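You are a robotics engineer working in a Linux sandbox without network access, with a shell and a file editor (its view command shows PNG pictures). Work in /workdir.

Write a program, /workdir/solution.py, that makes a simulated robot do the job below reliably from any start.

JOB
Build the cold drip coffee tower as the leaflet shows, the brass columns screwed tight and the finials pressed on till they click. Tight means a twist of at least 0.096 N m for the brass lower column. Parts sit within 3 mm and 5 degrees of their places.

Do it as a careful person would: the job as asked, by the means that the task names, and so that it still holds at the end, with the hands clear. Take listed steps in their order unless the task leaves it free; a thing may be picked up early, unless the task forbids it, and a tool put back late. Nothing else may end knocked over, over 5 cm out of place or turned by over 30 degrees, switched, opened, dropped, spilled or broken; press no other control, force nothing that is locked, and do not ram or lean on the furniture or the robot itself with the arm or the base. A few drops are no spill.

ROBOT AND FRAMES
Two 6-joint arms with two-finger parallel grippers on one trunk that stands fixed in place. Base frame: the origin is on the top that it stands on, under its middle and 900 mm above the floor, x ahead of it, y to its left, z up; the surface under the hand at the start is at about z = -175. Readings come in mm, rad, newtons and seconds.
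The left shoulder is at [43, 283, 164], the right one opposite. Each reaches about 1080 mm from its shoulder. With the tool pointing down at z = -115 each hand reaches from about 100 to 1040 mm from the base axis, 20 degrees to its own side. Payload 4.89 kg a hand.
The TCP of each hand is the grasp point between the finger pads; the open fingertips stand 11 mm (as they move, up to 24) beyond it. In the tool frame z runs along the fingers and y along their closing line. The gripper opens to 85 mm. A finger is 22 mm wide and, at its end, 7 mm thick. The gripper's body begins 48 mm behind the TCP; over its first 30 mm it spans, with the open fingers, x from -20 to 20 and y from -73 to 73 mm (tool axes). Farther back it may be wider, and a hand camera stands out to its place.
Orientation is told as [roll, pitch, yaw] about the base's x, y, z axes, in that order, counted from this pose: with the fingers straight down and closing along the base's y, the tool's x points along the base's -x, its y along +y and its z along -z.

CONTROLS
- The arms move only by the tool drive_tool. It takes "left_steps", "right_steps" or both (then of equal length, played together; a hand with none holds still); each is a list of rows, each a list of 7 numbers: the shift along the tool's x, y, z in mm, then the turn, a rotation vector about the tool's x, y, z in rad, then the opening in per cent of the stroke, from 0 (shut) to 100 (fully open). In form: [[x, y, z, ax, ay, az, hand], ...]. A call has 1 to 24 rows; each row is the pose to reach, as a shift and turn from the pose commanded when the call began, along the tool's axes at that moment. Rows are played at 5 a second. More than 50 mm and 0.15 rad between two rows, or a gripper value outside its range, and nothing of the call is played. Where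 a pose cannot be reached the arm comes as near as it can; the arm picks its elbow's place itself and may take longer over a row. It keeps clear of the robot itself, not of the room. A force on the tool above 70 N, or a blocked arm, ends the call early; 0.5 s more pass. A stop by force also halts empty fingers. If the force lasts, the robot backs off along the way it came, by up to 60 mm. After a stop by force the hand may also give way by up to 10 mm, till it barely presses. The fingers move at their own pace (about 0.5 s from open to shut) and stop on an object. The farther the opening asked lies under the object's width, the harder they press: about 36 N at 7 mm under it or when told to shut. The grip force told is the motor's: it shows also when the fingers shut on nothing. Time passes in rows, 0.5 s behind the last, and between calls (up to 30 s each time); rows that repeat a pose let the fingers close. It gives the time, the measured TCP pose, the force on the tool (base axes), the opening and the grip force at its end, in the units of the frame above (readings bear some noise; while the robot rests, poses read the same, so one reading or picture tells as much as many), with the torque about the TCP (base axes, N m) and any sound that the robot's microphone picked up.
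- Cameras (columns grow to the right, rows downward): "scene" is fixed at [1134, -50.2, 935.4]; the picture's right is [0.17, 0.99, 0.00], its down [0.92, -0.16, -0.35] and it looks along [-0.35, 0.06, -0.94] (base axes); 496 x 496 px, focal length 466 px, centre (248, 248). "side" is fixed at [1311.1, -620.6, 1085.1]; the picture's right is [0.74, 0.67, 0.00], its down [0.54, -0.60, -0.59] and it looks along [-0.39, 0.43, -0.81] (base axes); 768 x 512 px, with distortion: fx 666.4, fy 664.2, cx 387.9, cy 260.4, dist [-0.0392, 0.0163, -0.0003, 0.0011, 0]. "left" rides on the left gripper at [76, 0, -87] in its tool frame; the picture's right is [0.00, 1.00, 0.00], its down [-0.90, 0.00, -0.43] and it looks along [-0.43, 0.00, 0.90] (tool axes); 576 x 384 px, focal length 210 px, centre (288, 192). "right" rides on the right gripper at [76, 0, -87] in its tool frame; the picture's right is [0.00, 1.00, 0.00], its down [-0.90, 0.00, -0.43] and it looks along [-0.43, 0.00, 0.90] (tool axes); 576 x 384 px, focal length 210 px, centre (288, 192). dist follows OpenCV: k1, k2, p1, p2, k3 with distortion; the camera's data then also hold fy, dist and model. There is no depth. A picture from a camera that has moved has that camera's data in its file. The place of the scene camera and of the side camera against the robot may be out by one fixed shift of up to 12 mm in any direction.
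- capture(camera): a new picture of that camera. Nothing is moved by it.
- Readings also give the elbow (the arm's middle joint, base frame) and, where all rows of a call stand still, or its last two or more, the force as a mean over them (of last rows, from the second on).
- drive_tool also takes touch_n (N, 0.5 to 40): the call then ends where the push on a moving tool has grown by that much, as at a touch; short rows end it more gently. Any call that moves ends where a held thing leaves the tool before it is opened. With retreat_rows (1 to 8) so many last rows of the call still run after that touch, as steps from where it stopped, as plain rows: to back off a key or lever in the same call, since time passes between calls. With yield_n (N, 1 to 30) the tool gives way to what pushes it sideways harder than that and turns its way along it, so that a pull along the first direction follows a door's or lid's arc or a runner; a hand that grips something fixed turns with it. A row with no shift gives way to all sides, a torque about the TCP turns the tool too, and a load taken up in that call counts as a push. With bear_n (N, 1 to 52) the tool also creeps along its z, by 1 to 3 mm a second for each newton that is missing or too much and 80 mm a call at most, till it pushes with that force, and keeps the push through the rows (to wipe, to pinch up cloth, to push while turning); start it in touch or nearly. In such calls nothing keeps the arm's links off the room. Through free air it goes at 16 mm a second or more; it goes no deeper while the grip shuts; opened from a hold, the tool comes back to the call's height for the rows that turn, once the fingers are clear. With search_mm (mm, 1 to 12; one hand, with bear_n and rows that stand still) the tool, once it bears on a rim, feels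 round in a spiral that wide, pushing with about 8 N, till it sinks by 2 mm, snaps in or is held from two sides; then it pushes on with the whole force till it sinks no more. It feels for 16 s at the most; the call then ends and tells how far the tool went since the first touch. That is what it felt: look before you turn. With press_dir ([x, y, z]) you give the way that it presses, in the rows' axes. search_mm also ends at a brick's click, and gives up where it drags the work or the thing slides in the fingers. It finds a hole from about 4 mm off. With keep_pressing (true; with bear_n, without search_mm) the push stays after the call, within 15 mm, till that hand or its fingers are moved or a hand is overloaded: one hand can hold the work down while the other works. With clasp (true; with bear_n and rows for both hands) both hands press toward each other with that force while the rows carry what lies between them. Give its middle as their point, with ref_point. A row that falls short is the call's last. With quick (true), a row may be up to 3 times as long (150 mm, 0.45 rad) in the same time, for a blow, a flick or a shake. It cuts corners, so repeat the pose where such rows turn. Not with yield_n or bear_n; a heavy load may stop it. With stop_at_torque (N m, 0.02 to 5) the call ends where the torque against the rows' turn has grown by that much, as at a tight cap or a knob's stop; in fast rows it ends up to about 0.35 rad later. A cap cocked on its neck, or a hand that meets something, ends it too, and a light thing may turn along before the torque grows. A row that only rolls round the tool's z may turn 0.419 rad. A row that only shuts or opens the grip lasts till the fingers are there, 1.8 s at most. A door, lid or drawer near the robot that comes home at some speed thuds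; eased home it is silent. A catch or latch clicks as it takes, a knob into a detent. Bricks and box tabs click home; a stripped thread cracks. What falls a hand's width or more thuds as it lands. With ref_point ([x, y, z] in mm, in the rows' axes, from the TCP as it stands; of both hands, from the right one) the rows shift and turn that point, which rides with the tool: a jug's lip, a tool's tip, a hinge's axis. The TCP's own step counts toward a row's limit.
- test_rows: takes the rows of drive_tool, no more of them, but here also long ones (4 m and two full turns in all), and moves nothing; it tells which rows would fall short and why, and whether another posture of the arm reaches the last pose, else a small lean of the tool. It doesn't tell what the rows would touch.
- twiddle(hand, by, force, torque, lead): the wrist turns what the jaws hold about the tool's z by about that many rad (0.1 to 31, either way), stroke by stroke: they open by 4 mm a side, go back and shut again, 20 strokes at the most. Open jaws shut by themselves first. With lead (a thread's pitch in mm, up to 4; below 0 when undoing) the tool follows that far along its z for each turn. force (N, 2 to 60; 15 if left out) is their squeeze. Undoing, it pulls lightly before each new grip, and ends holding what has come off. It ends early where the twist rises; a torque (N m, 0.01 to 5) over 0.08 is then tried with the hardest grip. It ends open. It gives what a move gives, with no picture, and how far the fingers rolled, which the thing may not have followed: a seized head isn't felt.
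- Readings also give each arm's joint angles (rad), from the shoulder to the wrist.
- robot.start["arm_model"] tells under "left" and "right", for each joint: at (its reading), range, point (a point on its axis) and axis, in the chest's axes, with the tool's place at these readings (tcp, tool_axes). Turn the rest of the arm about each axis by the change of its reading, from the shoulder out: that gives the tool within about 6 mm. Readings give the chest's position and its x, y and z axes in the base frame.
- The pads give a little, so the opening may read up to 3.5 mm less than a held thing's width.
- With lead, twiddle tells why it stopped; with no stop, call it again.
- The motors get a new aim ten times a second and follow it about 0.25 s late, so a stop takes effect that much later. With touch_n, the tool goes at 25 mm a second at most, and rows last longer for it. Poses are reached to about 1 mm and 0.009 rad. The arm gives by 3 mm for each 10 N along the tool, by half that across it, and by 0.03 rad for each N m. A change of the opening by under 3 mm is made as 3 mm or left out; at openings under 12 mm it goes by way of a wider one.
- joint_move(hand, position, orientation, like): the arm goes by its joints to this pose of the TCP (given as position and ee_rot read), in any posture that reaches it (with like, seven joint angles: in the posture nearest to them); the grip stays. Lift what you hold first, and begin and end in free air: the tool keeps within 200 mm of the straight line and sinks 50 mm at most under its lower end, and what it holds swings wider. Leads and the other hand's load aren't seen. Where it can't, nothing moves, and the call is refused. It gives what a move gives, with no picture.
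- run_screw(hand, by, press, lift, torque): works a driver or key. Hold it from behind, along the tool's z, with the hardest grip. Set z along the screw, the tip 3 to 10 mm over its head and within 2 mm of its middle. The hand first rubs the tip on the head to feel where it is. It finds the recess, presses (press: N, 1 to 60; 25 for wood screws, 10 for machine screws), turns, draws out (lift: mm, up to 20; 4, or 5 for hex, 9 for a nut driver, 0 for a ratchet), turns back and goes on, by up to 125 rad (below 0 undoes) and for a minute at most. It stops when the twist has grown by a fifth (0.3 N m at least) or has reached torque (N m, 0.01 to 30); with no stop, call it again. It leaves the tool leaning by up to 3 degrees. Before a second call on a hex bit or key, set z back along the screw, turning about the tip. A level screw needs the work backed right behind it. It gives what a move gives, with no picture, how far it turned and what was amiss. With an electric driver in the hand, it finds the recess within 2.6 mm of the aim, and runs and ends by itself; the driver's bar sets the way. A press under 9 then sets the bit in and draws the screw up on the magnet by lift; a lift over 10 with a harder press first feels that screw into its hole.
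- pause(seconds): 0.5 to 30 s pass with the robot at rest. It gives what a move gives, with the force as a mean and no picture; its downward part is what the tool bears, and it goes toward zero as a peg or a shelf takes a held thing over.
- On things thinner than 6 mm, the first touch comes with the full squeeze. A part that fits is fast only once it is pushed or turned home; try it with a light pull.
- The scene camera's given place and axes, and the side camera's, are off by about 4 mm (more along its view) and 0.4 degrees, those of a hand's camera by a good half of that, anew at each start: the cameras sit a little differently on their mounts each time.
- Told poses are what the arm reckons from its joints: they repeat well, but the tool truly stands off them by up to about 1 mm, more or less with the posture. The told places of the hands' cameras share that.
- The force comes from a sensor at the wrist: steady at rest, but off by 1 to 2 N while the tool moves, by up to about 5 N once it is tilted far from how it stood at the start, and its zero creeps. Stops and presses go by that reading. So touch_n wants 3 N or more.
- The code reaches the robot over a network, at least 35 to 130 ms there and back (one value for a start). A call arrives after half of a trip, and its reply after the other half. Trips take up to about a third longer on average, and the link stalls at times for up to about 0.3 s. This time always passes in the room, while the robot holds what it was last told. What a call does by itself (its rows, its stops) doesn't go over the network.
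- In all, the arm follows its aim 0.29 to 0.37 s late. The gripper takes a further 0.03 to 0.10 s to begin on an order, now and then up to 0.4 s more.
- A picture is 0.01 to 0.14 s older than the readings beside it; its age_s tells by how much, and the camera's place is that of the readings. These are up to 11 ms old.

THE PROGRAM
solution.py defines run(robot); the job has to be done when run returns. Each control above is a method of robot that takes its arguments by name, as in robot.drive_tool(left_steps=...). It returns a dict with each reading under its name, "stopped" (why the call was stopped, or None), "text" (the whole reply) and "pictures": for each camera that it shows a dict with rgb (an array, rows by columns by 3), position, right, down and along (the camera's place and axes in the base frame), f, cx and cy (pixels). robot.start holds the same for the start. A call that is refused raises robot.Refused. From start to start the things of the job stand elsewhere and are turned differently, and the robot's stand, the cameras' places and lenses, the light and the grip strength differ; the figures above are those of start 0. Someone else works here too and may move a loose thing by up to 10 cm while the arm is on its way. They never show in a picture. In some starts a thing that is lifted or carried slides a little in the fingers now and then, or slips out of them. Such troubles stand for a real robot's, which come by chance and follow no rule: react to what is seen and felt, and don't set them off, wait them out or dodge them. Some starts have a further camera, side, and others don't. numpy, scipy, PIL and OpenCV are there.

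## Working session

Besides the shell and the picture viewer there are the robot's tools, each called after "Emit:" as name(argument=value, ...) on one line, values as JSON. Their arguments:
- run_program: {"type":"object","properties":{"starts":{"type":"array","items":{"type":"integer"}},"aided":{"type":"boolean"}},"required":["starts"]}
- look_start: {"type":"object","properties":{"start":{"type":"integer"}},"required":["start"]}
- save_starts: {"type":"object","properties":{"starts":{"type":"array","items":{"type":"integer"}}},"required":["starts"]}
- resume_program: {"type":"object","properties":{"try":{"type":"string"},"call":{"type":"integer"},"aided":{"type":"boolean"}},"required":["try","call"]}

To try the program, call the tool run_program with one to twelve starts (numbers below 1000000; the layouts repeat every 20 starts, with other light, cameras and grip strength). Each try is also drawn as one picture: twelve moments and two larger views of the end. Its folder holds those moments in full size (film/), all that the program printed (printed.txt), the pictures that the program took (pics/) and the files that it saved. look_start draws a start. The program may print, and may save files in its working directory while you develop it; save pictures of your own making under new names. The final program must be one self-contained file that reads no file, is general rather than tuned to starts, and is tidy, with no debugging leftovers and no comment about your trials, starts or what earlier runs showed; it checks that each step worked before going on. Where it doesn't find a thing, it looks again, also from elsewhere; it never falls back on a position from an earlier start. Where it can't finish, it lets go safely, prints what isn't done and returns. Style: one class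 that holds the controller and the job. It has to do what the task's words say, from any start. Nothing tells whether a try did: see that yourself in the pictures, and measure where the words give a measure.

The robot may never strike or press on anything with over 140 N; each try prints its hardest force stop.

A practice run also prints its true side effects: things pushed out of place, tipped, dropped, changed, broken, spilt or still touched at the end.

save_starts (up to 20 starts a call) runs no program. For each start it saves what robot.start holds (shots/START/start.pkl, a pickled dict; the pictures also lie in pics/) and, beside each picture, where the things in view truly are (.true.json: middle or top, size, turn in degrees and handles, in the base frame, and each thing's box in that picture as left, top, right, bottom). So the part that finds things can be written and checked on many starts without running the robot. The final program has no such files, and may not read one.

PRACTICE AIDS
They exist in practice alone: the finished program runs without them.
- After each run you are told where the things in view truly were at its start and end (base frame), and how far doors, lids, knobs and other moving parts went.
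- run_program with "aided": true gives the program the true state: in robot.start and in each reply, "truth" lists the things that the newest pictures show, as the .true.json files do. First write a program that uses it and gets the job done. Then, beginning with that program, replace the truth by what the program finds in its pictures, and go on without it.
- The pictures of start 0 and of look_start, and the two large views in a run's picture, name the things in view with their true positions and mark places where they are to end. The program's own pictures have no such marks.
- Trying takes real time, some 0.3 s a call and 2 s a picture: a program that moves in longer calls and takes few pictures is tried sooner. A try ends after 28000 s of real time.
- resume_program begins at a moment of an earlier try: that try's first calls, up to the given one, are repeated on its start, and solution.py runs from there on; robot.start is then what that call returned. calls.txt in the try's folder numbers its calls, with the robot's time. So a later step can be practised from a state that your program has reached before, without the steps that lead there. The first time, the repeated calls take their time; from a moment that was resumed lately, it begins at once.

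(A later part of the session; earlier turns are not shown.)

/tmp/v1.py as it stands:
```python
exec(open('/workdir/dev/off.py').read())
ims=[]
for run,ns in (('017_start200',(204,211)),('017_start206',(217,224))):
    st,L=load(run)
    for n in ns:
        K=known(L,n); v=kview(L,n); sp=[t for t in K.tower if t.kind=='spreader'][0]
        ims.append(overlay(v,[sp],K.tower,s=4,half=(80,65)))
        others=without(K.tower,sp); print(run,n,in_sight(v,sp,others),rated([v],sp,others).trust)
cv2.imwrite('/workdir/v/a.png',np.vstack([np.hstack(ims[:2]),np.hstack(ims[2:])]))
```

```bash
cd /workdir; sed -n 1,430p dev/p3_robot.py
```

```text
# ---------------------------------------------------------------- the job

TWIST = 0.15
THREAD_PITCH = 1.1
TRUSTED = 0.55
SEATED = 3.0
UPRIGHT = 0.5
CRAMPED = -3.0
MOST_LEAN = 1.05
NUDGES = ((0, 0), (0, 0), (1.5, 0), (-1.5, 0), (0, 1.5), (0, -1.5))

# Where the left hand's camera looks for the base and for its tray (the right one's at -y), where
# either looks for a lost part, and the slants (ahead, aside, pitch) at which it examines one.
MIDDLE_PLACES = np.array([(710, 60), (830, 150), (560, 200), (720, -120)])
TRAY_PLACES = np.array([(710, 310), (770, 420), (640, 440)])
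TABLE_PLACES = np.vstack([grid([540, 780], np.linspace(-550, 550, 6)), grid([330], [-500, -250])])
SLANTS = ((0, 0, 0), (-0.2, 0.7, 0), (-0.65, 0, 0), (-0.2, -0.7, 0), (0.4, 0, 0.4))


def handling(hand, width, depth, entry, release=10.0, offset=0.0):
    """width, depth: what the fingers span and how far under the part's top their tips go;
    entry: how high over its seat the part can first touch; release: how far the fingers open;
    offset: the grip's distance from the part's axis."""
    return Record(hand=hand, width=width, depth=depth, entry=entry, release=release, offset=offset)


HANDLING = {
    "brass column": handling("right", 17.6, 55, 12),
    "carafe": handling("left", 42, 10, 7),
    "funnel": handling("right", 47, 9, 9, release=8),
    "shelf": handling("left", 26, 9, 21, release=8, offset=28.0),
    "cup": handling("left", 54, 22, 14),
    "filter": handling("right", 12, 12, 42, release=4),
    "spreader": handling("right", 14, 12, 7),
    "black column": handling("right", 17.6, 50, 14),
    "finial": handling("right", 18.6, 15, 10),
    "chamber": handling("left", 59, 22, 14),
    "valve": handling("left", 11.6, 14, 53, release=5),
    "lid": handling("right", 18, 12, 7),
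}

# Each step: the part, the earlier steps that carry it (0 is the base), its height over their
# undersides, and which of the base's three studs it takes, if any.
STEPS = [Record(number=number, kind=kind, carriers=carriers, height=height, stud=stud)
         for number, (kind, carriers, height, stud) in enumerate(
    [("brass column", [0], 20, k) for k in range(3)]
    + [("carafe", [0], 20, None), ("funnel", [4], 57, None), ("shelf", [1, 2, 3], 95, None),
       ("cup", [6], -5.5, None), ("filter", [7], 17.5, None), ("spreader", [7], 53, None)]
    + [("black column", [k], 103, None) for k in (1, 2, 3)]
    + [("shelf", [10, 11, 12], 80, None)]
    + [("finial", [k], 88, None) for k in (10, 11, 12)]
    + [("chamber", [13], -5.5, None), ("valve", [17], 17.5, None), ("lid", [17], 64, None)], start=1)]
FASTENED = ("brass column", "finial")


def grasps_from_above(item):
    """Poses of the hand that grip a standing thing as it is to be put in, or else leaning."""
    how, axis = HANDLING[item.kind], item.R[:, 2]
    lean = turn(tilt(item.R) * unit(np.cross(UP, axis)))
    if how.offset:
        gaps = heading(lean.T @ item.R) + THIRD * (np.arange(3) + 0.5)
        ways = [(how.offset * radial(gap), wrap(gap + side * np.pi / 2)) for gap, side in grid(gaps, [1, -1])]
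    else:
        ways = [(np.zeros(3), yaw) for yaw in span(2.4, 0.1)]
    for shallow, narrow, pitch in grid([0, 1], [0, 1], span(0.6, 0.3)):
        tips = item.shape.height - how.depth * (1 - 0.35 * shallow) + 6 * abs(pitch)
        for aside, yaw in ways:
            R = lean @ tool_down(yaw, pitch)
            yield option(item.p + lean @ (aside + tips * UP) - finger_reach(how.width) * R[:, 2], R,
                         how.width, how.width + (how.release if narrow else 15),
                         2 * abs(yaw) + 5 * shallow + 4 * narrow + 20 * np.sqrt(abs(pitch)))


def will_stand(form, angle):
    return angle < form.tipping - 0.1


def grasps_across(item):
    """Poses of the hand that grip a fallen thing with the pads' low corners under its waist,
    at best leaning toward its top so that the wrist can stand it up. On the camera's side,
    the hand has less room to lean then."""
    form, axis = item.shape, item.R[:, 2]
    width = 2 * form.radius
    for azimuth in [bearing(axis)] if np.hypot(*axis[:2]) > 0.1 else span(3.0, 0.3):
        for side, lean, under, along in grid([1, -1], np.linspace(-0.6, 0.9, 11), [4.5, 7, 9.5, 14],
                                             [0, 0.15, -0.15]):
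            yaw, left = wrap(azimuth + np.pi * (side < 0)), tilt(item.R) - lean
            R = tool_down(yaw, side * lean)
            corner = [-side * np.clip(25 * lean, -11, 11), 0, finger_reach(width)]
            p = item.p + (form.waist + along * form.height) * axis - under * UP - R @ corner
            cost = (15 * (not will_stand(form, left - MOST_LEAN)) + abs(yaw) + 2 * abs(lean)
                    + 12 * max(left - (0.65 if side > 0 else 0.85), 0)
                    + 50 / under + 12 * abs(along - 0.1))
            yield option(p, R, width, width + 14, cost)


def set_downs(held, width, spot):
    """Poses of the hand that stand the held thing on the spot or, where the wrist cannot turn
    it so far, lay it there with room for a leaning grip."""
    form, (x, _, z) = held.shape, TOOL_DOWN @ held.R[:, 2]
    pitches = {np.clip(wrap(side * angle - np.arctan2(x, z)), -most, most)
               for angle, side, most in grid(form.tilts, [1, -1], [0.35, 0.55, 0.7, 0.85, MOST_LEAN])}
    for yaw, pitch in grid(span(2.4, 0.3), sorted(pitches)):
        R = tool_down(yaw, pitch)
        part = resting(held.kind, R @ held.R, spot)
        p, angle = part.p - R @ held.p, tilt(part.R)
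        drop = max(spot[2] + 1.5 - p[2] - (gripper_balls(width)[:, :3] @ R[2]).min(), 0)
        cost, then = 30 * angle / form.tipping, []
        if not will_stand(form, angle):
            cost = 50 + 10 * angle + 40 * np.abs(np.subtract(form.tilts, angle)).min()
            again = tool_down(yaw, np.copysign(0.8, part.R[:, 2] @ radial(yaw)))
            then = [(at_height(spot, spot[2] + 35), again, width)]
        yield option(p + drop * UP, R, width, min(width + 12, STROKE), cost + drop + abs(yaw), then)


def shoves(item, posts):
    """Poses of the shut hand from which it can push a thing to a place with more room around it."""
    middle, height = middle_of(item), bottom_of(item) + 6 + finger_reach(0)
    for azimuth, far in grid(span(3.0, 0.5), [45, 75]):
        way, steps = radial(azimuth), np.linspace(0, far, 5)[1:]
        swept = np.vstack([balls_of(moved(item, d * way + 3 * UP)) for d in steps])
        cost = (-3 * min(clearance(swept, posts), 0)
                - clearance(np.array([[*at_height(middle + far * way, height + 40), 30]]), posts, 60) / 3)
        p = at_height(middle - (((middle - skin_of(item)) @ way).max() + 20) * way, height)
        for yaw in span(1.5, 0.5):
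            R = tool_down(yaw)
            yield option(p, R, 0.0, 0.0, cost + abs(yaw), [(p + (d + 8) * way, R, 0.0) for d in steps])


def askew(held):
    """By how many mm the far end of a held thing stands off where the fingers' line would have it."""
    return tilt(TOOL_DOWN @ held.R) * max(held.shape.height, held.shape.radius)


def sits(item, seat):
    """Whether a thing is in its place, where it may still wait to be screwed or pressed down."""
    period, highest = item.shape.period, 7 if item.kind in FASTENED else SEATED
    turned = abs(wrap(heading(item.R) - heading(seat.R), period)) if period else 0.0
    return (level_distance(item.p, seat.p) < 2.5 and -SEATED < item.p[2] - seat.p[2] < highest
            and max(tilt(item.R), turned) < 0.08)


class TowerBuilder:
    """Drives the two arms and builds the tower."""

    def __init__(self, robot):
        self.robot = robot
        self.state = robot.start
        self.sounds = ""
        self.aim = {hand: self.pose(hand) for hand in SIDE}
        self.opening = {hand: STROKE for hand in SIDE}
        self.mount = {hand: np.zeros(6) for hand in SIDE}
        self.table_z = TABLE_Z
        self.fixtures = BENCH_POSTS
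        self.loose = []
        self.tower = {}         # the fitted parts, by the numbers of their steps
        self.held = None        # the part in the fingers, in the tool's frame
        self.mislaid = None     # where to look first for the part of this step, once it is lost
        self.felt = []          # posts where the fingers were stopped in this step

    def fitted(self):
        return list(self.tower.values())

    def things(self):
        return self.loose + self.fitted()

    def to_do(self):
        return [step for step in STEPS if step.number not in self.tower]

    # ------------------------------------------------------------ moving

    def act(self, control, **arguments):
        self.state = control(**arguments)
        self.sounds += str(self.state.get("heard", ""))
        return self.state["stopped"]

    def pose(self, hand):
        R = Rotation.from_euler("xyz", self.state[hand + "_ee_rot"]).as_matrix() @ TOOL_DOWN
        return np.array(self.state[hand + "_position"], float), R

    def width(self, hand):
        return self.state[hand + "_gripper_width"]

    def push(self, hand):
        return self.state[hand + "_wrist_force"][2]

    def snapped(self):
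        return "snap" in self.sounds or "click" in self.sounds

    def drive(self, hand, stops, opening=None, pace=45.0, hold=0, **options):
        """Moves through poses (p, R) in straight lines. Returns why it stopped early, or None."""
        if opening is not None:
            self.opening[hand] = float(np.clip(opening, 0, STROKE))
        path = [drawn_in(hand, p, R) for p, R in in_steps(self.aim[hand], stops, pace)]
        path = in_steps(self.aim[hand], path + path[-1:] * hold, 49)
        while path:
            part, path = path[:24], path[24:]
            p0, R0 = self.aim[hand]
            rows = [[*((p - p0) @ R0).tolist(), *Rotation.from_matrix(R0.T @ R).as_rotvec().tolist(),
                     100 * self.opening[hand] / STROKE] for p, R in part]
            stop = self.act(self.robot.drive_tool, **{hand + "_steps": rows}, **options)
            astray = np.linalg.norm(self.pose(hand)[0] - part[-1][0]) > 25
            if not stop and (astray or "out of reach" in self.state["text"]):
                stop = "out of reach"
            self.aim[hand] = self.pose(hand) if stop else part[-1]
            if stop:
                return stop
        return None

    def rise(self, hand, height, **options):
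        p, R = self.aim[hand]
        return self.drive(hand, [(at_height(p, height), R)], **options)

    def feel_down(self, hand, p, R, slow_from, touch=5):
        """Goes down to a pose, the last part of the way slowly, or until something is touched."""
        return (self.drive(hand, [(p + slow_from * UP, R)], pace=5, touch_n=touch)
                or self.drive(hand, [(p, R)], pace=2, touch_n=4))

    def grip(self, hand, opening):
        self.drive(hand, [self.aim[hand]], opening)

    def safe_height(self, hand, p, R):
        """How high the TCP must be at this place for the hand and its load to pass over all."""
        balls = hand_balls(hand, p, R, 0.0)
        if self.held:
            balls = np.vstack([balls, balls_of(moved(self.held, p, R, np.zeros(3)))])
        skyline = max([self.table_z + 125] + [top_of(item) for item in self.things()])
        tall = self.fixtures[self.fixtures[:, 3] > skyline]
        over = cdist(balls[:, :2], tall[:, :2]) < balls[:, 3:] + tall[:, 2] + 25
        under = np.where(over, tall[:, 3], skyline).max(axis=1, initial=skyline)
        return p[2] + 20 + (under - balls[:, 2] + balls[:, 3]).max()

    def travel(self, hand, p, R, **options):
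        """Goes to a pose over all that stands about, turning the wrist through its middle."""
        start, start_R = self.aim[hand]
        ways = [start_R, R]
        if angle_between(start_R, R) > 1.2 or abs(yaw_of(start_R) - yaw_of(R)) > 2:
            ways.insert(1, tool_down((yaw_of(start_R) + yaw_of(R)) / 2))
        direct = in_steps(self.aim[hand], list(zip(np.linspace(start, p, len(ways)), ways)), 45)
        level = max(min(start[2], p[2]), *(self.safe_height(hand, *pose) for pose in direct))
        first, last = (at_height(q, max(q[2], level)) for q in (start, p))
        stops = list(zip(np.linspace(first, last, len(ways)), ways))
        return self.drive(hand, stops[int(first[2] < start[2] + 1):] + [(p, R)], **options)

    def press(self, hand, force, floor):
        """Pushes straight down in short steps, making up for the arm's give, until it bears
        the force, is down to the floor or has heard a click. Then it lets the push go."""
        (anchor, upright), rest = self.pose(hand), self.push(hand)
        for _ in range(20):
            (here, R), (p, aimed) = self.pose(hand), self.aim[hand]
            print("     press", (here - anchor).round(1), (p - anchor).round(1), self.state[hand + "_wrist_force"], self.sounds)  # DBG
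            if self.push(hand) - rest > force or here[2] < floor or self.snapped():
                break
            if self.drive(hand, [(p + at_height(anchor - here, -2.5), upright @ R.T @ aimed)], hold=1):
                break
        unloaded = self.pose(hand)[0][2] + 0.3
        self.drive(hand, [(at_height(anchor, unloaded), upright)], pace=5, hold=1)

    def obstacles(self, hand):
        """Posts (x, y, radius, top) for the table and all that is known to be in the hand's way."""
        return np.vstack([(0, 0, 3000, self.table_z), PARKED_POSTS * [1, -SIDE[hand], 1, 1],
                          self.fixtures, posts_of(self.things()), *self.felt])

    def park(self, hand):
        p = PARKED * [1, SIDE[hand], 1]
        if np.linalg.norm(self.aim[hand][0] - p) > 5:
            self.travel(hand, p, TOOL_DOWN)

    # ------------------------------------------------------------ seeing

    def look(self, hand):
        """A picture by the hand's camera, with the gripper covered and the tool's pose."""
        view = make_view(self.robot.capture(camera=hand)["pictures"][hand], self.mount[hand])
        view.R = view.told_axes.T @ LENS_AXES
        view.p = view.told_eye - view.R @ LENS
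        self.aim[hand] = view.p, view.R
        for low, high in finger_boxes(self.width(hand)):
            cover(view, grid(*zip(low, high)) @ view.R.T + view.p)
        return view

    def look_from(self, hand, eye, R=TOOL_DOWN):
        self.park(OTHER[hand])
        self.travel(hand, eye - R @ LENS, R, opening=STROKE, hold=1)
        return self.look(hand)

    def look_at(self, hand, place, height, ahead, aside=0.0, pitch=0.0):
        """A view of a place from this height over it, or from higher up if the hand needs room."""
        R, posts = tool_down(0, pitch), self.obstacles(hand)
        for raised in np.arange(height, 600, 20):
            p = drawn_in(hand, place + raised * np.array([ahead, aside, 1]) - R @ LENS, R)[0]
            if clearance(hand_balls(hand, p - 15 * UP, R, STROKE), posts, 25) >= 25:
                break
        return self.look_from(hand, p + R @ LENS, R)

    def overlook(self, hand, place):
        return self.look_at(hand, at_height(place, self.table_z), 340, -0.15)

    def note_leaflet(self):
        for hand in SIDE:
            self.park(hand)
        replies = self.robot.start, self.robot.capture(camera="scene")
        leaflet = find_leaflet([make_view(reply["pictures"]["scene"]) for reply in replies])
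        print("leaflet", leaflet.p, round(heading(leaflet.R), 2))  # DBG
        self.fixtures = np.vstack([self.fixtures, posts_at(leaflet, LEAFLET_POSTS)])

    def find_base(self, hand):
        for place in MIDDLE_PLACES * [1, SIDE[hand]]:
            view = self.overlook(hand, place)
            found = standing(view, "base", self.table_z, 3)
            if found and found[0].trust > TRUSTED:
                return found[0], view
        raise RuntimeError("the base is not to be seen")

    def calibrate(self, hand):
        """Finds the base, and from several views of it how the hand's camera sits."""
        for _ in range(4):
            base, view = self.find_base(hand)
            views, around = [view], 1.1 * SIDE[hand]
            for yaw, pitch, back, height in ((-around, 0, 25, 185), (0, 0.3, 65, 200),
                                             (0, -0.5, 120, 190), (around, 0, 25, 185)):
                eye = base.p - back * radial(yaw) + height * UP
                views.append(self.look_from(hand, eye, tool_down(yaw, pitch)))
            mount, base, share = fit_mount(views, base)
            print(hand, "calibrated", mount.round(4), base.p.round(1), round(share, 2))  # DBG
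            if share > 0.72:
                if not self.tower:
                    self.table_z = base.p[2]
                base.p[2] = self.table_z
                self.mount[hand], self.tower[0] = mount, base
                return
        raise RuntimeError("the base could not be measured")

    def missing(self, kind):
        """How many things of a kind are still to be fitted and in no known place."""
        return sum(step.kind == kind for step in self.to_do()) - sum(item.kind == kind for item in self.loose)

    def spot(self, view, item, reach):
        """A loose thing as the view shows it near its last place."""
        others = without(self.things(), item)
        return rated([view], near(view, item, reach, others), others)

    def take_stock(self, view, kinds):
        """Forgets the loose things that the view shows to be gone, notes the missing ones of these
        kinds that stand in it, and takes all known things out of the view."""
        for item in list(self.loose):
            if (level_distance(item.p, view.p) < 200
                    and in_sight(view, item, without(self.things(), item)) > 0.8
                    and self.spot(view, item, 3).trust < 0.35):
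                print("  gone", item.kind, item.p.round(1))  # DBG
                self.loose = without(self.loose, item)
        for item in self.things():
            rub_out(view, item)
        found = [item for kind in kinds if self.missing(kind) > 0
                 for item in standing(view, kind, self.table_z, self.missing(kind) + 3)]
        for item in sorted(found, key=lambda item: -item.trust - item.shape.height / 1000):
            if item.trust > TRUSTED and self.missing(item.kind) > 0:
                item = rated([view], item)
                if item.trust > TRUSTED:
                    print("  stock", item.kind, item.p.round(1), round(item.trust, 2))  # DBG
                    self.loose.append(item)
                    rub_out(view, item)

    def survey(self, hand):
        """Notes where the hand's tray and the things on it stand."""
        kinds, tray = [kind for kind, how in HANDLING.items() if how.hand == hand], None
        for place in TRAY_PLACES * [1, SIDE[hand]]:
            view = self.overlook(hand, place)
            tray = tray or find_tray(view, TRAY_COLOURS[hand], self.table_z)
            print("tray", hand, tray and (tray.p.round(1), round(heading(tray.R), 3)))  # DBG
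            self.take_stock(view, kinds)
            if tray and not any(map(self.missing, kinds)):
                break
        if tray:
            posts = np.vstack([TRAY_POSTS, BASKET_POSTS]) if hand == "right" else TRAY_POSTS
            self.fixtures = np.vstack([self.fixtures, posts_at(tray, posts)])

    def hunches(self, view, seat):
        """Where in the view the part of this seat may lie, on the table or the tower, best first."""
        form = seat.shape
        decks = [item.p[2] + item.shape.pieces[0].top for item in self.fitted() if item.shape.period]
        floors = ([(self.table_z + z, view.eye + [50, 0, 0], 200) for z in {TRAY_FLOOR, form.rest}]
                  + [(z, self.tower[0].p, 48) for z in decks + [seat.p[2] + HANDLING[seat.kind].entry]])
        found = [item for z, middle, reach in floors for angle in form.tilts + [0.45, 0.9] * bool(form.period)
                 for item in detect(view, attitudes(seat.kind, angle, z), middle, reach, 5)]
        return sorted((item for item in found if item.trust > 0.35),
                      key=lambda item: -support(view, item, ()) * item.trust)

    def examine(self, hunch, seat):
        """Looks at a suspected part from all sides. Returns it as it lies, with the trust in it."""
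        middle, height = middle_of(hunch), 130 + min(hunch.shape.height, 65)
        hand = reaching(HANDLING[seat.kind].hand, middle, 60)
        others = [item for item in self.things() if level_distance(item.p, middle) < 200]
        views = [self.look_at(hand, middle, height, *slant) for slant in SLANTS]
        views.sort(key=lambda view: -round(in_sight(view, hunch, others), 1))
        views = views[:2] + [view for view in views[2:] if in_sight(view, hunch, others) > 0.4]
        item = rated(views, hunch, others, ANY_WAY)
        if item.trust < 0.65 or not sits(item, seat):
            for view, other in product(views, others):
                cover_edges(view, other, without(others, other))
            item = recognise(views, hunch, others, self.table_z)
        item.examined = True
        print("  examined", item.kind, middle_of(item).round(1), "tilt", round(np.degrees(tilt(item.R)), 1), "az", round(np.degrees(bearing(item.R[:, 2]))), "bottom", round(bottom_of(item), 1), "trust", round(item.trust, 2), len(views), "views")  # DBG
        return item

    def search(self, seat, start):
        """Finds a part that is not where it was known, looking ever farther from the start."""
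        dismissed = [middle_of(item) for item in self.things() if item.kind == seat.kind]

        def new(item, gap):
            middle = middle_of(item)
            return (abs(middle[1]) < 650 and height_near(self.fixtures, middle, 0) < self.table_z + 60
                    and all(np.linalg.norm(middle - other) > gap for other in dismissed))

        if level_distance(start, seat.p) < 100:
            item = self.examine(seat, seat)
            if item.trust > TRUSTED and new(item, 8):
                return item
        for place in [start] + sorted(TABLE_PLACES, key=lambda place: level_distance(place, start)):
            view = self.overlook(reaching(HANDLING[seat.kind].hand, at_height(place, 0), 40), place)
            self.take_stock(view, [kind for kind in HANDLING if kind != seat.kind])
            hunches = self.hunches(view, seat)
            print("  hunches", [(middle_of(i).round().tolist(), round(np.degrees(tilt(i.R))), round(float(i.trust), 2), round(support(view, i, ()))) for i in hunches[:5]])  # DBG
            for hunch in islice((hunch for hunch in hunches if new(hunch, 15)), 3):
                item = self.examine(hunch, seat)
                if item.trust > 0.5 and new(item, 8):
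                    return item
                dismissed.append(middle_of(hunch))
        raise RuntimeError(f"the {seat.kind} is not to be found")
```

```bash
cd /workdir; sed -n 430,840p dev/p3_robot.py
```

```text
        raise RuntimeError(f"the {seat.kind} is not to be found")

    def find(self, seat):
        """The loose part for a seat: the known one nearest to the base, unless one is mislaid."""
        known = [item for item in self.loose if item.kind == seat.kind]
        if self.mislaid is not None:
            return self.search(seat, self.mislaid)
        if not known:
            return self.search(seat, TRAY_PLACES[0] * [1, SIDE[HANDLING[seat.kind].hand]])
        item = min(known, key=lambda item: level_distance(item.p, self.tower[0].p))
        self.loose = without(self.loose, item)
        return item

    def follow_tower(self, view):
        """Moves the whole known tower to where the view shows it. Returns whether it does."""
        def shifted(tower, whole, seen):
            return [moved(item, seen.p - whole.p, seen.R, whole.p) for item in tower]

        tower, whole = self.fitted(), merged(self.fitted(), view.eye)
        seen, share = follow(view, whole, 5)
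        print("  tower", (seen.p - whole.p).round(1), round(heading(seen.R), 3), round(share, 2))  # DBG
        if share < 0.45:
            rough = best_shift([view], whole, level_shifts(110, 2.5), stack(*span(0.6, 0.06)))[0]
            tower = shifted(tower, whole, rough)
            whole = merged(tower, view.eye)
            seen, share = follow(view, whole, 8)
            print("  tower moved", seen.p.round(1), round(heading(rough.R), 3), round(share, 2))  # DBG
            if share < 0.6:
                return False
        self.tower = dict(zip(self.tower, shifted(tower, whole, seen)))
        return True

    def see_tower(self, hand):
        """A view in which the held part and the tower have been measured anew."""
        for _ in range(3):
            view = self.look(hand)
            if self.held:
                self.measure_held(view, sliding=True)
            if self.follow_tower(view):
                return view
            self.rise(hand, view.p[2] + 60, hold=1)
        raise RuntimeError("the tower is not to be seen")

    def follow_part(self, view, k, reach):
        """Measures anew where a part of the tower stands. Returns whether it is within reach."""
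        item, share = follow(view, self.tower[k], 2, without(self.fitted(), self.tower[k]))
        print("  part", item.kind, item.p.round(1), (item.p - self.tower[k].p)[:2].round(1), round(heading(item.R), 3), round(share, 2))  # DBG
        there = share > 0.45 and level_distance(item.p, self.tower[k].p) < reach
        if there:
            self.tower[k] = item
        return there

    def measure_held(self, view, sliding):
        """Measures how the held part lies in the tool's frame: just after the grip its height
        is known, later on it may have slid along the pads or turned between them."""
        (x, y, z), none = view.R.T, np.zeros(3)
        before = moved(self.held, view.p, view.R, none)
        if sliding:
            slides = np.arange(-4, min(HANDLING[before.kind].depth, 36) + 3)
            shifts, turns = grid(span(5, 1.0), [0], slides), np.outer(span(0.3, 0.05), y)
            freedoms = [(*0.5 * x, *none), (*4 * z, *none), (*none, *0.03 * y)]
        else:
            shifts, turns = grid(span(3, 1.0), [0], [0]), STILL
            freedoms = [(*2 * x, *none), (*none, *0.005 * y)]
        freedoms.append((*0.3 * y, *none))
        if before.shape.period:
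            freedoms += [(*none, *0.03 * z), (*none, *0.005 * x)]
        item, share = settle([view], before, freedoms)
        far, far_share = settle([view], best_shift([view], before, shifts @ view.R.T, turns)[0], freedoms)
        if far_share > share + 0.1:
            item, share = far, far_share
        cover_thing(view, item)
        held = moved(item, -view.p @ view.R, view.R.T, none)
        print("  held", held.p.round(1), "was", self.held.p.round(1), "tilt", np.degrees(Rotation.from_matrix(held.R @ self.held.R.T).as_rotvec()).round(1), round(share, 2), "far" * (item is far))  # DBG
        if share > 0.5 and (not sliding or apart(view, before, item) > 1.0):
            self.held = held

    # ------------------------------------------------------------ taking a part

    def holds(self, hand):
        return abs(self.width(hand) - self.held.width) < 4

    def best_grasp(self, hand, item):
        fallen = tilt(item.R) > UPRIGHT and not item.shape.period
        return roomiest(hand, grasps_across(item) if fallen else grasps_from_above(item), self.obstacles(hand))

    def hover(self, hand, item, pose):
        """The height at which the hand is free over a thing."""
        highest = max(height_near(self.obstacles(hand), pose.p, 75), top_of(item) + 12)
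        return highest + 15 + finger_reach(pose.opening)

    def take(self, hand, item, grasp):
        """Grips a loose part. Returns whether the fingers hold it."""
        p, R, hover = grasp.p, grasp.R, self.hover(hand, item, grasp)
        stop = self.travel(hand, at_height(p, hover), R, opening=grasp.opening, hold=1)
        seen = self.spot(self.look(hand), item, 8)
        print("take", item.kind, seen.p.round(1), round(float(seen.trust), 2), "yaw", round(yaw_of(R), 2), "lean", round(np.degrees(tilt(R @ TOOL_DOWN))), "room", round(grasp.room, 1), "cost", round(grasp.cost, 1), stop)  # DBG
        if seen.trust > TRUSTED:
            turned = seen.R @ item.R.T
            item, p, R = seen, seen.p + turned @ (p - item.p), turned @ R
        elif not item.examined:
            return False
        stop = stop or self.drive(hand, [(at_height(p, hover), R)], pace=30)
        stop = stop or self.drive(hand, [(p, R)], pace=5, touch_n=5)
        here = self.pose(hand)[0]
        if np.linalg.norm(here - p) < 3:
            if stop:
                self.drive(hand, [(at_height(p, here[2] + 1), R)])
            self.grip(hand, 0)
            print("  width", self.width(hand), stop)  # DBG
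            if abs(self.width(hand) - grasp.width) < 4:
                view, offset = self.look(hand), HANDLING[item.kind].offset
                self.held = moved(item, -view.p @ view.R, view.R.T, np.zeros(3))
                self.held.p[1] = np.copysign(offset, self.held.p[1])
                self.held.hand, self.held.width = hand, grasp.width
                self.measure_held(view, sliding=False)
                return True
            self.grip(hand, grasp.opening)
        print("  missed", (here - p).round(1), stop)  # DBG
        for side in (-1, 1):
            x, y, z = here + R @ [0, side * (grasp.opening / 2 + 4), finger_reach(grasp.opening)]
            self.felt.append((x, y, 4.0, z + 3))
        self.rise(hand, max(hover, here[2]), pace=15)
        return False

    def free_spot(self, hand, posts):
        """A place on the table nearby that has room for a part and for either hand over it."""
        def merit(spot):
            balls = [hand_balls(either, spot + 40 * UP, TOOL_DOWN, STROKE) for either in SIDE]
            room = clearance(np.vstack([*balls, (*spot + 70 * UP, 70)]), posts[1:], 20)
            return room - level_distance(spot, self.aim[hand][0]) / 30

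        return max(grid(np.arange(440, 570, 30), np.arange(-300, 0, 30), [self.table_z]), key=merit)

    def put_aside(self, hand):
        """Stands what the fingers hold on a free spot, as upright as may be, and lets go of it.
        Returns it as it was left there, or None if it is lost."""
        self.grip(hand, 0)
        opening, left = self.width(hand) + 12, None
        if self.width(hand) > 4:
            posts = self.obstacles(hand)
            poses = set_downs(self.held, self.width(hand), self.free_spot(hand, posts))
            pose = roomiest(hand, poses, posts)
            print("aside", pose.p.round(1), "yaw", round(yaw_of(pose.R), 2), "lean", round(np.degrees(tilt(pose.R @ TOOL_DOWN))), "part tilt", round(np.degrees(tilt(pose.R @ self.held.R)), 1), "room", round(pose.room, 1), "cost", round(pose.cost, 1))  # DBG
            if not self.travel(hand, pose.p + 70 * UP, pose.R, pace=30, hold=1):
                self.feel_down(hand, pose.p - 6 * UP, pose.R, 16)
                print("  down", (self.pose(hand)[0] - pose.p).round(1), self.width(hand))  # DBG
                self.rise(hand, self.pose(hand)[0][2] + 0.3, hold=1)
                left = moved(self.held, pose.p, pose.R, np.zeros(3))
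            elif self.width(hand) > 4:
                raise RuntimeError(f"the {self.held.kind} cannot be put down")
            self.grip(hand, opening)
        self.held, self.mislaid = None, self.aim[hand][0]
        self.rise(hand, self.aim[hand][0][2] + 70, pace=10)
        return left

    def clear_away(self, hand, neighbour, item):
        """Puts a loose part aside that keeps the hand from another. Returns whether it has tried."""
        others = without(self.loose, neighbour)
        self.loose, left = others + [item], None
        grasp = self.best_grasp(hand, neighbour)
        print("!! clear away", neighbour.kind, neighbour.p.round(), round(grasp.room, 1))  # DBG
        if grasp.room < CRAMPED:
            left = neighbour
        elif self.take(hand, neighbour, grasp):
            self.rise(hand, self.aim[hand][0][2] + 20, pace=10)
            left = self.put_aside(hand)
        self.loose, self.mislaid = others + [left] * bool(left), item.p
        return left is not neighbour

    def shove(self, hand, item):
        """Pushes a part clear of what it lies against, if the shut fingers can get behind it."""
        posts = self.obstacles(hand)
        pose = roomiest(hand, shoves(item, posts), posts)
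        end, hover = pose.stances[-1][0], self.hover(hand, item, pose)
        print("!! shove", item.kind, pose.p.round(), end.round(), round(pose.room, 1), round(pose.cost, 1))  # DBG
        if pose.room < 0:
            return False
        self.park(OTHER[hand])
        if not (self.travel(hand, at_height(pose.p, hover), pose.R, opening=0, hold=1)
                or self.drive(hand, [(pose.p, pose.R), (end, pose.R)], pace=5, touch_n=6)):
            self.drive(hand, [(end + 8 * unit(pose.p - end), pose.R)])
        self.mislaid = item.p + end - pose.p
        self.rise(hand, hover, pace=10)
        return True

    def make_room(self, hand, item, grasp):
        """Frees a part that the hand has no room to grip. Returns whether it has moved anything."""
        self.felt, balls = [], hand_balls(hand, grasp.p, grasp.R, grasp.opening)
        neighbours = [other for other in self.loose if clearance(balls, posts_of([other])) < 0]
        hands = dict.fromkeys([hand, reaching(OTHER[hand], middle_of(item), 80)])
        return (any(self.clear_away(hand, other, item) for other in neighbours)
                or any(self.shove(either, item) for either in hands))

    # ------------------------------------------------------------ putting it in place

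    def seat(self, step):
        """The part of a step as it is to stand. On the tower's axis it uses its play to keep to it."""
        kind, under = step.kind, [self.tower[k] for k in step.carriers]
        p = np.mean([item.p for item in under], axis=0) + step.height * UP
        if len(under) == 3:
            bearings = np.array([bearing(item.p - p) for item in under])
            return thing(kind, p, spin(np.angle(np.exp(3j * bearings).sum()) / 3))
        if step.stud is not None:
            return thing(kind, p + under[0].R @ column_places()[step.stud])
        off = at_height(self.tower[0].p - p, 0)
        distance = np.linalg.norm(off)
        return thing(kind, p + unit(off) * min(distance, 0.8) * (distance < 10))

    def placing_pose(self, seat, yaw):
        """The pose of the hand, near this yaw, that brings the held part to its seat."""
        how, R = HANDLING[seat.kind], tool_down(yaw)
        if seat.shape.period:
            R = spin(wrap(heading(seat.R) - heading(R @ self.held.R), seat.shape.period)) @ R
        return option(seat.p - R @ self.held.p, R, how.width, how.width + how.release, 2 * abs(yaw_of(R)))

    def carry(self, hand, step):
        """Brings the held part to hover over its seat. Returns why it stopped early, or None."""
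        seat = self.seat(step)
        posts = posts_of([item for k, item in self.tower.items() if k not in step.carriers])
        pose = roomiest(hand, [self.placing_pose(seat, yaw) for yaw in span(1.05, 0.087)], posts, 12.0)
        hang = pose.p[2] - seat.p[2]
        hover = max(max(map(top_of, self.fitted())) + 15, seat.p[2] + HANDLING[seat.kind].entry + 40)
        print("carry", seat.kind, "yaw", round(yaw_of(pose.R), 2), "room", round(pose.room, 1))  # DBG
        return self.travel(hand, at_height(pose.p, hover + hang), pose.R, pace=35, hold=1)

    def lower(self, hand, seat, nudge):
        """Lowers the hovering part onto its seat. Returns how high over it the part stays."""
        entry, (here, R) = HANDLING[seat.kind].entry, self.aim[hand]
        pose = self.placing_pose(seat, yaw_of(R))
        p, R = pose.p + pose.R[:, :2] @ nudge, pose.R
        end = -8 if seat.kind in FASTENED else 0.7
        stop = (self.drive(hand, [(at_height(p, here[2]), R)], pace=30)
                or self.feel_down(hand, p + end * UP, R, min(entry + 6, 27) - end))
        gap = self.pose(hand)[0][2] - p[2]
        print("  touch", stop and stop[:40], (self.pose(hand)[0] - p).round(1), self.state[hand + "_wrist_force"])  # DBG
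        if self.holds(hand) and seat.kind not in FASTENED and 2 < gap < entry + 2:
            self.press(hand, 10, p[2] + 0.5)
            gap = self.pose(hand)[0][2] - p[2]
        if stop and gap < 7:
            self.drive(hand, [(p + (gap + 0.2) * UP, R)])
        return gap

    def twiddle(self, hand, way, torque):
        stop = self.act(self.robot.twiddle, hand=hand, by=25 * way, force=20, torque=torque,
                        lead=THREAD_PITCH * way)
        self.aim[hand], self.opening[hand] = self.pose(hand), self.width(hand)
        print("  twiddle", self.state["fingers rolled"], stop, self.pose(hand)[0].round(1), self.width(hand))  # DBG
        return stop

    def screw(self, hand, gap):
        """Screws the held column down and tight. Returns whether it is; if not, it is undone."""
        floor, rolled = self.pose(hand)[0][2] - gap, 0.0
        for _ in range(3):
            stop = self.twiddle(hand, 1, TWIST)
            rolled += self.state["fingers rolled"]
            if stop:
                break
        if stop and "torque asked" in stop and (rolled > 14 or self.pose(hand)[0][2] < floor + 1.5):
            return True
        self.unscrew(hand)
        return False

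    def unscrew(self, hand):
        for _ in range(4):
            self.twiddle(hand, -1, 3 * TWIST)
            if self.holds(hand):
                return self.grip(hand, 0)
        self.held = None
        raise RuntimeError("a brass column is stuck on its stud")

    def insert(self, hand, step):
        """Sets the held part in its place, a brass column screwed tight. Returns whether it sits."""
        for nudge in NUDGES:
            stop = self.carry(hand, step)
            if not self.holds(hand):
                return False
            if stop:
                continue
            aimed, view = self.seat(step), self.see_tower(hand)
            if askew(self.held) > 2.5:
                return False
            for k in step.carriers:
                self.follow_part(view, k, 1.5)
            seat = self.seat(step)
            if level_distance(seat.p, aimed.p) > 15:
                continue
            gap = self.lower(hand, seat, nudge)
            if not self.holds(hand):
                return False
            if seat.kind == "brass column":
                if -SEATED < gap < 7 and self.screw(hand, gap):
                    return True
            elif -SEATED < gap < (5.5 if seat.kind == "finial" else SEATED):
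                return True
            self.rise(hand, view.p[2], pace=15)
        return False

    def let_go(self, hand, seat):
        how = HANDLING[seat.kind]
        self.grip(hand, how.width + how.release)
        self.held, self.mislaid = None, seat.p
        self.rise(hand, max(map(top_of, self.fitted() + [seat])) + 8 + finger_reach(how.width), pace=10)

    def snap_on(self, hand, finial):
        """Presses on a finial with the shut fingertips until it clicks."""
        p = finial.p + (finial.shape.height + finger_reach(0)) * UP
        R = tool_down(yaw_of(self.aim[hand][1]))
        self.travel(hand, p + 10 * UP, R, hold=1)
        self.grip(hand, 0)
        self.drive(hand, [(p - 3 * UP, R)], pace=2.5, touch_n=4)
        print("  top", (self.pose(hand)[0] - p).round(1))  # DBG
        self.press(hand, 55, p[2] - 4)
        self.rise(hand, p[2] + 10, pace=10)

    def confirm(self, hand, step, seat):
        """Takes a part that has been let go of into the tower if it is seen to be in its place."""
        self.rise(hand, self.aim[hand][0][2] + 25, opening=STROKE, hold=1)
        self.tower[step.number] = seat
        view = self.see_tower(hand)
        there = self.follow_part(view, step.number, 2.5)
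        if not (self.snapped() if seat.kind == "finial" else there):
            del self.tower[step.number]
        if seat.kind == "black column" and "thud" in self.sounds:
            self.forget_fallen(view)

    def forget_fallen(self, view):
        """Takes the free-standing parts out of the tower that the view shows to be knocked off."""
        for k, item in list(self.tower.items()):
            others = without(self.fitted(), item)
            if (item.kind in ("spreader", "black column") and in_sight(view, item, others) > 0.3
                    and rated([view], item, others).trust < 0.45):
                print("!! fallen", k, item.kind)  # DBG
                del self.tower[k]

    def attempt(self, step):
        """One try at a step of the leaflet. A part that lies badly, or beyond the hand that is to
        fit it, is only put aside."""
        seat = self.seat(step)
        item = self.find(seat)
        self.mislaid, seated = item.p, sits(item, seat)
        fitter = reaching(HANDLING[seat.kind].hand, at_height(seat.p, top_of(seat) + 15), 10)
        hand = fitter if seated else reaching(fitter, middle_of(item), 40)
        self.park(OTHER[hand])
        if seated and item.kind != "brass column":
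            if item.kind == "finial" and not self.snapped():
                self.snap_on(hand, item)
                if not self.snapped():
                    print("A finial is in its place, but was not heard to click.")
            self.tower[step.number] = moved(seat, at_height(item.p - seat.p, 0))
            return
        grasp = self.best_grasp(hand, item)
        if grasp.room < CRAMPED and not seated and self.make_room(hand, item, grasp):
            return
        if not self.take(hand, item, grasp):
            return
        if seated:
            done = self.screw(hand, item.p[2] - seat.p[2])
        else:
            self.rise(hand, self.aim[hand][0][2] + 20, pace=10)
            done = hand == fitter and askew(self.held) < 2.5 and self.holds(hand) and self.insert(hand, step)
        if not done:
            self.put_aside(hand)
            return
        seat = self.seat(step)
        self.let_go(hand, seat)
        if seat.kind == "finial":
            self.snap_on(hand, seat)
        self.confirm(hand, step, seat)

    def fit(self, step):
        """Does one step of the leaflet, beginning anew where the part is missed or lost."""
        self.sounds, self.mislaid, self.felt = "", None, []
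        for _ in range(12):
            self.attempt(step)
            if step.number in self.tower:
                return
        raise RuntimeError(f"the {step.kind} could not be brought to its place")

    def give_up(self, trouble):
        """Says what is not done and puts down what a hand still holds."""
        print(f"Stopped: {trouble}. Not fitted:", ", ".join(step.kind for step in self.to_do()))
        if self.held:
            hand = self.held.hand
            try:
                self.put_aside(hand)
            except (RuntimeError, self.robot.Refused):
                self.drive(hand, [(at_height(self.aim[hand][0], self.table_z), self.aim[hand][1])],
                           pace=5, touch_n=4)
                self.grip(hand, self.width(hand) + 12)

    def build(self):
        try:
            self.note_leaflet()
            for hand in ("right", "left"):
                self.calibrate(hand)
                self.survey(hand)
            for _ in range(len(STEPS) + 6):
                if self.to_do():
                    self.fit(self.to_do()[0])
            if self.to_do():
                raise RuntimeError("parts keep falling off the tower")
            print("The tower is built.")
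        except (RuntimeError, ValueError, self.robot.Refused) as trouble:
            self.give_up(trouble)
        for hand in SIDE:
            self.park(hand)


def run(robot):
    TowerBuilder(robot).build()
```

```bash
cd /workdir; cat dev/off.py; cat dev/devfoot.py; cat dev/scen.txt; cat /tmp/sub.py; cat dev/sec.sh; cat /tmp/f.py; cat /tmp/exphead.py
```

```text
"""offline helpers"""
import pickle, numpy as np, cv2, sys
sys.path.insert(0,'/workdir')
src=''.join(open('/workdir/dev/'+f).read() for f in ('p1_shapes.py','p2_vision.py','p3_robot.py'))
exec(src)
from view import mont
def load(run):
    st,log=pickle.load(open(f'/workdir/runs/{run}/log.pkl','rb'))
    return st,{n:(name,kw,r) for n,name,kw,r in log}
def getview(L,n,mount):
    hand=L[n][1]['camera']; pic=L[n][2]['pictures'][hand]
    v=make_view(pic,mount); v.R=v.told_axes.T@LENS_AXES; v.p=v.told_eye-v.R@LENS; v.rgb=pic['rgb']
    m=n
    while hand+'_gripper_width' not in L[m][2]: m-=1
    for low,high in finger_boxes(L[m][2][hand+'_gripper_width']): cover(v,grid(*zip(low,high))@v.R.T+v.p)
    return v
def overlay(v,items,others=(),s=5,half=(75,60),centre=None,cols=((0,255,0),(255,0,255),(0,255,255),(255,0,0))):
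    im=cv2.resize(v.rgb[...,::-1].copy(),None,fx=s,fy=s,interpolation=cv2.INTER_CUBIC)
    for k,it in enumerate(items):
        P,T=outline(it,v.eye,[o for o in others if o is not it]); uv=project(v,P); fr=pixels(v.free,uv)>0
        for (a,b),f in zip(uv,fr):
            if f: cv2.circle(im,(int((a+.5)*s),int((b+.5)*s)),1,cols[k%len(cols)],-1)
    c=project(v,items[0].p+items[0].R@(items[0].shape.height/2*UP)) if centre is None else centre
    x0=int(np.clip(c[0]-half[0],0,576-2*half[0]))*s; y0=int(np.clip(c[1]-half[1],0,384-2*half[1]))*s
    return im[y0:y0+2*half[1]*s,x0:x0+2*half[0]*s]
def known(L,n):
    k=L[n][2]['_known']; mk=lambda t: thing(*t)
    return Record(tower=[mk(t) for t in k['tower']],loose=[mk(t) for t in k['loose']],held=k['held'] and mk(k['held']),mount=k['mount'],table_z=k['table_z'])
def kview(L,n):
    return getview(L,n,known(L,n).mount[L[n][1]['camera']])
def caps(L,a,b): return [n for n in range(a,b+1) if n in L and L[n][0]=='capture']


# ================================================================ development harness
import pickle as _pk, time as _tm, traceback as _tb, sys as _sys, builtins as _bi
_LAY = [[669,-48],[684,-48],[715,-118],[659,-76],[730,-69],[779,-84],[757,-57],[748,-54],[672,-100],[708,-86],[713,-51],[775,-89],[713,-73],[768,-15],[665,1],[700,-113],[669,-132],[770,-23],[758,-55],[769,-95]]
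_dbg = None
def print(*a, **k):
    _bi.print(*a, file=_dbg); _dbg.flush()
    if str(a[0]).startswith(('Stopped', 'The tower', 'A finial', '!!')): _bi.print(*a)
class _Proxy:
    def __init__(s, r):
        s._r = r; s.start = r.start; s.Refused = r.Refused; s.n = _N0; s.log = []; s.drop = None; s.b = None
    def raw(s, name, **kw):
        r = getattr(s._r, name)(**kw); s.n += 1
        s.log.append((s.n, name, kw, r))
        extra = [l for l in r['text'].split('\n') if ('out of reach' in l or not l.startswith(('left', 'right', 'chest', 't:', 'fingers rolled', 'strokes'))) and name != 'capture' and 'changed by as much' not in l]
        if extra: print('      #%d' % s.n, name, [e[:130] for e in extra])
        if name == 'capture':
            print('      pic #%d' % s.n)
            b = s.b; lite = lambda t: (t.kind, t.p, t.R)
            r['_known'] = dict(tower=[lite(t) for t in b.fitted()], keys=list(b.tower), loose=[lite(t) for t in b.loose], held=b.held and lite(b.held), mount=dict(b.mount), table_z=b.table_z)
        return r
    def __getattr__(s, name):
        def call(**kw):
            if name == 'drive_tool' and s.drop is not None:
                key = [k for k in kw if k.endswith('_steps')][0]; rows = kw[key]; k = int(s.drop * (len(rows) - 1)); s.drop = None
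                wide = min(100, (s.b.width(key[:-6]) + 10) / .85)
                rows = rows[:k] + [r[:6] + [wide] for r in (rows[k:] + rows[-1:])[:2]]
                s.raw(name, **{key: rows[:24]})
                r = dict(s.raw(name, **{key: [[0] * 7]})); r['stopped'] = 'harness drop'
                print('!! dropped at', r[key[:-6] + '_position'], 'call', s.n)
                return r
            return s.raw(name, **kw)
        return call
def run(robot):
    global _dbg
    _dbg = open('debug.txt', 'w')
    px = _Proxy(robot); b = px.b = TowerBuilder(px); t0 = _tm.time(); c0 = _tm.process_time()
    base = [t['centre'][:2] for t in robot.start.get('truth', []) if 'base' in t['name']]
    lay = int(np.argmin(np.linalg.norm(np.array(_LAY) - base[0], axis=1))) if base else -1
    scen = dict(_SCEN.get(lay if not _RESUME else 'resume', {})); print('!! layout', lay, scen)
    keep = ('aim', 'opening', 'mount', 'table_z', 'fixtures', 'loose', 'tower', 'held', 'mislaid', 'felt', 'sounds')
    old = {k: getattr(b, k) for k in ('fit', 'attempt', 'carry', 'confirm', 'screw', 'calibrate', 'survey', 'park')}
    def fit(step):
        print('--- step', step.number, step.kind, 'call', px.n, 't', b.state['t'], 'real %.0f cpu %.0f' % (_tm.time() - t0, _tm.process_time() - c0))
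        if step.number > scen.get('stop', 99): raise RuntimeError('dev stop')
        b.tries = 0
        old['fit'](step)
        if b.tries > 1: print('!! step', step.number, step.kind, 'took', b.tries, 'attempts')
    def attempt(step):
        b.tries += 1; b.now = step.number
        _pk.dump({k: vars(b)[k] for k in keep}, open('state%d.pkl' % px.n, 'wb'))
        print(' -- attempt', b.tries, 'call', px.n)
        return old['attempt'](step)
    def carry(hand, step):
        if isinstance(scen.get(step.number), float): px.drop = scen.pop(step.number)
        return old['carry'](hand, step)
    def confirm(hand, step, seat):
        k = step.number; old['confirm'](hand, step, seat)
        if scen.get(k) == 'unconfirm' and k in b.tower:
            scen.pop(k); del b.tower[k]
    def screw(hand, gap):
        k = b.now; ok = old['screw'](hand, gap)
        if scen.get(k) == 'torque':
            b.grip(hand, 0); r = px.raw('pause', seconds=1); print('!! torque0', r[hand + '_ft_torque'], r[hand + '_ee_rot'])
            sign = -1
            for i in range(12):
                p, R = b.aim[hand]; b.drive(hand, [(p, R @ turn([0, 0, sign * 0.012]))], hold=2)
                print('!! torque', i, b.state[hand + '_ft_torque'], b.state[hand + '_ee_rot'])
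        if scen.get(k) == 'unscrew':
            scen.pop(k); b.unscrew(hand); return False
        return ok
    b.fit, b.attempt, b.carry, b.confirm, b.screw = fit, attempt, carry, confirm, screw
    try:
        if _RESUME:
            vars(b).update(_pk.load(open(_RESUME, 'rb')))
            for t in b.things(): t.shape = SHAPES[t.kind]
            step = b.to_do()[0]; b.tries = 0
            for _ in range(10):
                if step.number not in b.tower: b.attempt(step)
            if step.number not in b.tower: raise RuntimeError('resume failed')
            for _ in range(25):
                if b.to_do(): b.fit(b.to_do()[0])
            for h in SIDE: b.park(h)
        else:
            b.build()
    except Exception:
        print('!!', _tb.format_exc())
    print('!! end call', px.n, 'sim %.0f real %.0f cpu %.0f' % (b.state['t'], _tm.time() - t0, _tm.process_time() - c0))
    _pk.dump((robot.start, px.log), open('log.pkl', 'wb'))
_SCEN = {'resume': {'stop': 7}, 12: {1: 0.3, 2: 0.6, 14: 0.5, 17: 0.7}, 13: {1: 0.5, 3: 0.8, 15: 0.9, 18: 0.7}, 14: {2: 0.4, 3: 0.95, 16: 0.7, 19: 0.7},
 15: {1: 0.85, 4: 0.6, 10: 0.8, 14: 0.8}, 16: {2: 0.75, 7: 0.6, 11: 0.5, 15: 0.6}, 17: {3: 0.6, 8: 0.6, 12: 0.9, 16: 0.95},
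 18: {k: 'unconfirm' for k in (4, 8, 9, 10, 13, 14, 17, 18, 19)},
 19: {k: 1.0 for k in (10, 13, 14, 17, 18, 19)}, 0: {1: 1.0, 5: 0.8, 9: 0.8, 18: 0.4}, 1: {2: 1.0, 6: 0.8, 17: 0.4, 19: 0.9},
 2: {3: 0.2, 4: 0.9, 13: 0.5, 14: 0.3}, 3: {1: 0.65, 7: 0.85, 8: 0.9, 18: 0.9}}
def sub(path, pairs):
    s=open('/workdir/dev/'+path).read()
    for a,b in pairs:
        assert s.count(a)==1,(a,s.count(a))
        s=s.replace(a,b)
    open('/workdir/dev/'+path,'w').write(s)
#!/bin/bash
# sec.sh RUN STEP [maxlines]
awk "/^--- step $2 /{f=1;print;next} /^--- step/{f=0} f" /workdir/runs/$1/debug.txt | grep -v '^      pic\|     press' | sed 's/stopped in row//; s/(right hand)//; s/(left hand)//; s/\.0,/,/g; s/\.0\]/]/g; s/  */ /g' | cut -c1-170 | head -${3:-30}
import pickle,sys,numpy as np
st,log=pickle.load(open(f'/workdir/runs/{sys.argv[1]}/log.pkl','rb'))
for n,name,kw,r in log:
    if int(sys.argv[2])<=n<=int(sys.argv[3]) and name!='capture':
        h='left' if 'left_steps' in kw or kw.get('hand')=='left' else 'right'
        print(n,name[:5],h[0],len(kw.get(h+'_steps',[])),np.round(r[h+'_position']),np.round(r[h+'_ee_rot'],2),np.round(r[h+'_wrist_force']),round(r[h+'_gripper_width'],1),str(r['stopped'] or '')[:70],r.get('heard') or '')
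import numpy as np
def st(r):
    out={}
    for t in r.get('truth',[]):
        k=t['name'].split()[-1][:4]
        if k in ('spre','cup','disc','shel','colu') and abs(t['centre'][1]+30)<120 and 'brass' not in t['name']:
            out[k]=t['centre']+[t['yaw'],t['tilt']]
    return out
def run(robot):
    last=[st(robot.start)]
    def go(tag,dz,op,n=1,rot=0,**kw):
        r=robot.drive_tool(right_steps=[[0,0,dz*(k+1)/n,0,0,rot*(k+1)/n,op/.85] for k in range(n)],**kw)
        s=st(r); ch={k:np.subtract(s[k],last[0][k]).tolist() for k in s if k in last[0] and k!='colu' and np.abs(np.subtract(s[k],last[0][k])).max()>0}
        print(tag,r['t'],r['right_position'][2],r['right_wrist_force'],r['right_gripper_width'],s.get('colu'),ch or '',r.get('heard') or '',flush=True); last[0]=s
        return r
```

```bash
cd /workdir; python3 /tmp/v1.py; ls runs | tail -30; sed -n '/^--- step 10 /,/^--- step 11 /p' runs/017_start200/debug.txt
```

```text
017_start200 204 1.0 0.9028487370062559
017_start200 211 1.0 0.546751247969211
017_start206 217 0.49572649572649574 0.6196028079499707
017_start206 224 1.0 0.1677142306786655
014_start153
014_start154
014_start155
014_start156
014_start157
014_start158
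014_start159
014_start160
014_start161
014_start162
014_start163
015_start157
016_start163
017_start200
017_start201
017_start202
017_start203
017_start204
017_start205
017_start206
017_start207
017_start208
017_start209
017_start210
017_start211
018_start200
019_start200
020_start200
021_start200
022_start200
--- step 10 black column call 195 t 583.8 real 877 cpu 34
 -- attempt 1 call 195
      pic #197
take black column [ 674.5 -255.6 -170. ] 0.89 yaw 0.0 lean 0 room 10.0 cost 0.0 None
  width 18.0 None
      pic #201
  held [ 0.3  0.1 70.9] was [ 0.6  0.  70.9] tilt [ 0.  0. -0.] 0.85 
carry black column yaw 0.26 room 12.0
      pic #204
  held [ 0.3  0.1 71. ] was [ 0.3  0.1 70.9] tilt [ 0.   0.1 -0. ] 0.93 
  tower [ 0.3 -0.5  0. ] 0.0 0.82
  part brass column [ 708.3   -3.2 -154. ] [-0.5 -0.3] -0.002 0.91
  touch None [-0.3  0.   1.1] [0.2, -0.1, -0.1]
      #209 drive_tool ['heard: thud']
      pic #211
  tower [-0.4 -0.3  0. ] 0.001 0.64
  part black column [708.6  -2.8 -51. ] [0.7 0.5] 0.001 0.83
--- step 11 black column call 211 t 609.6 real 913 cpu 35
```

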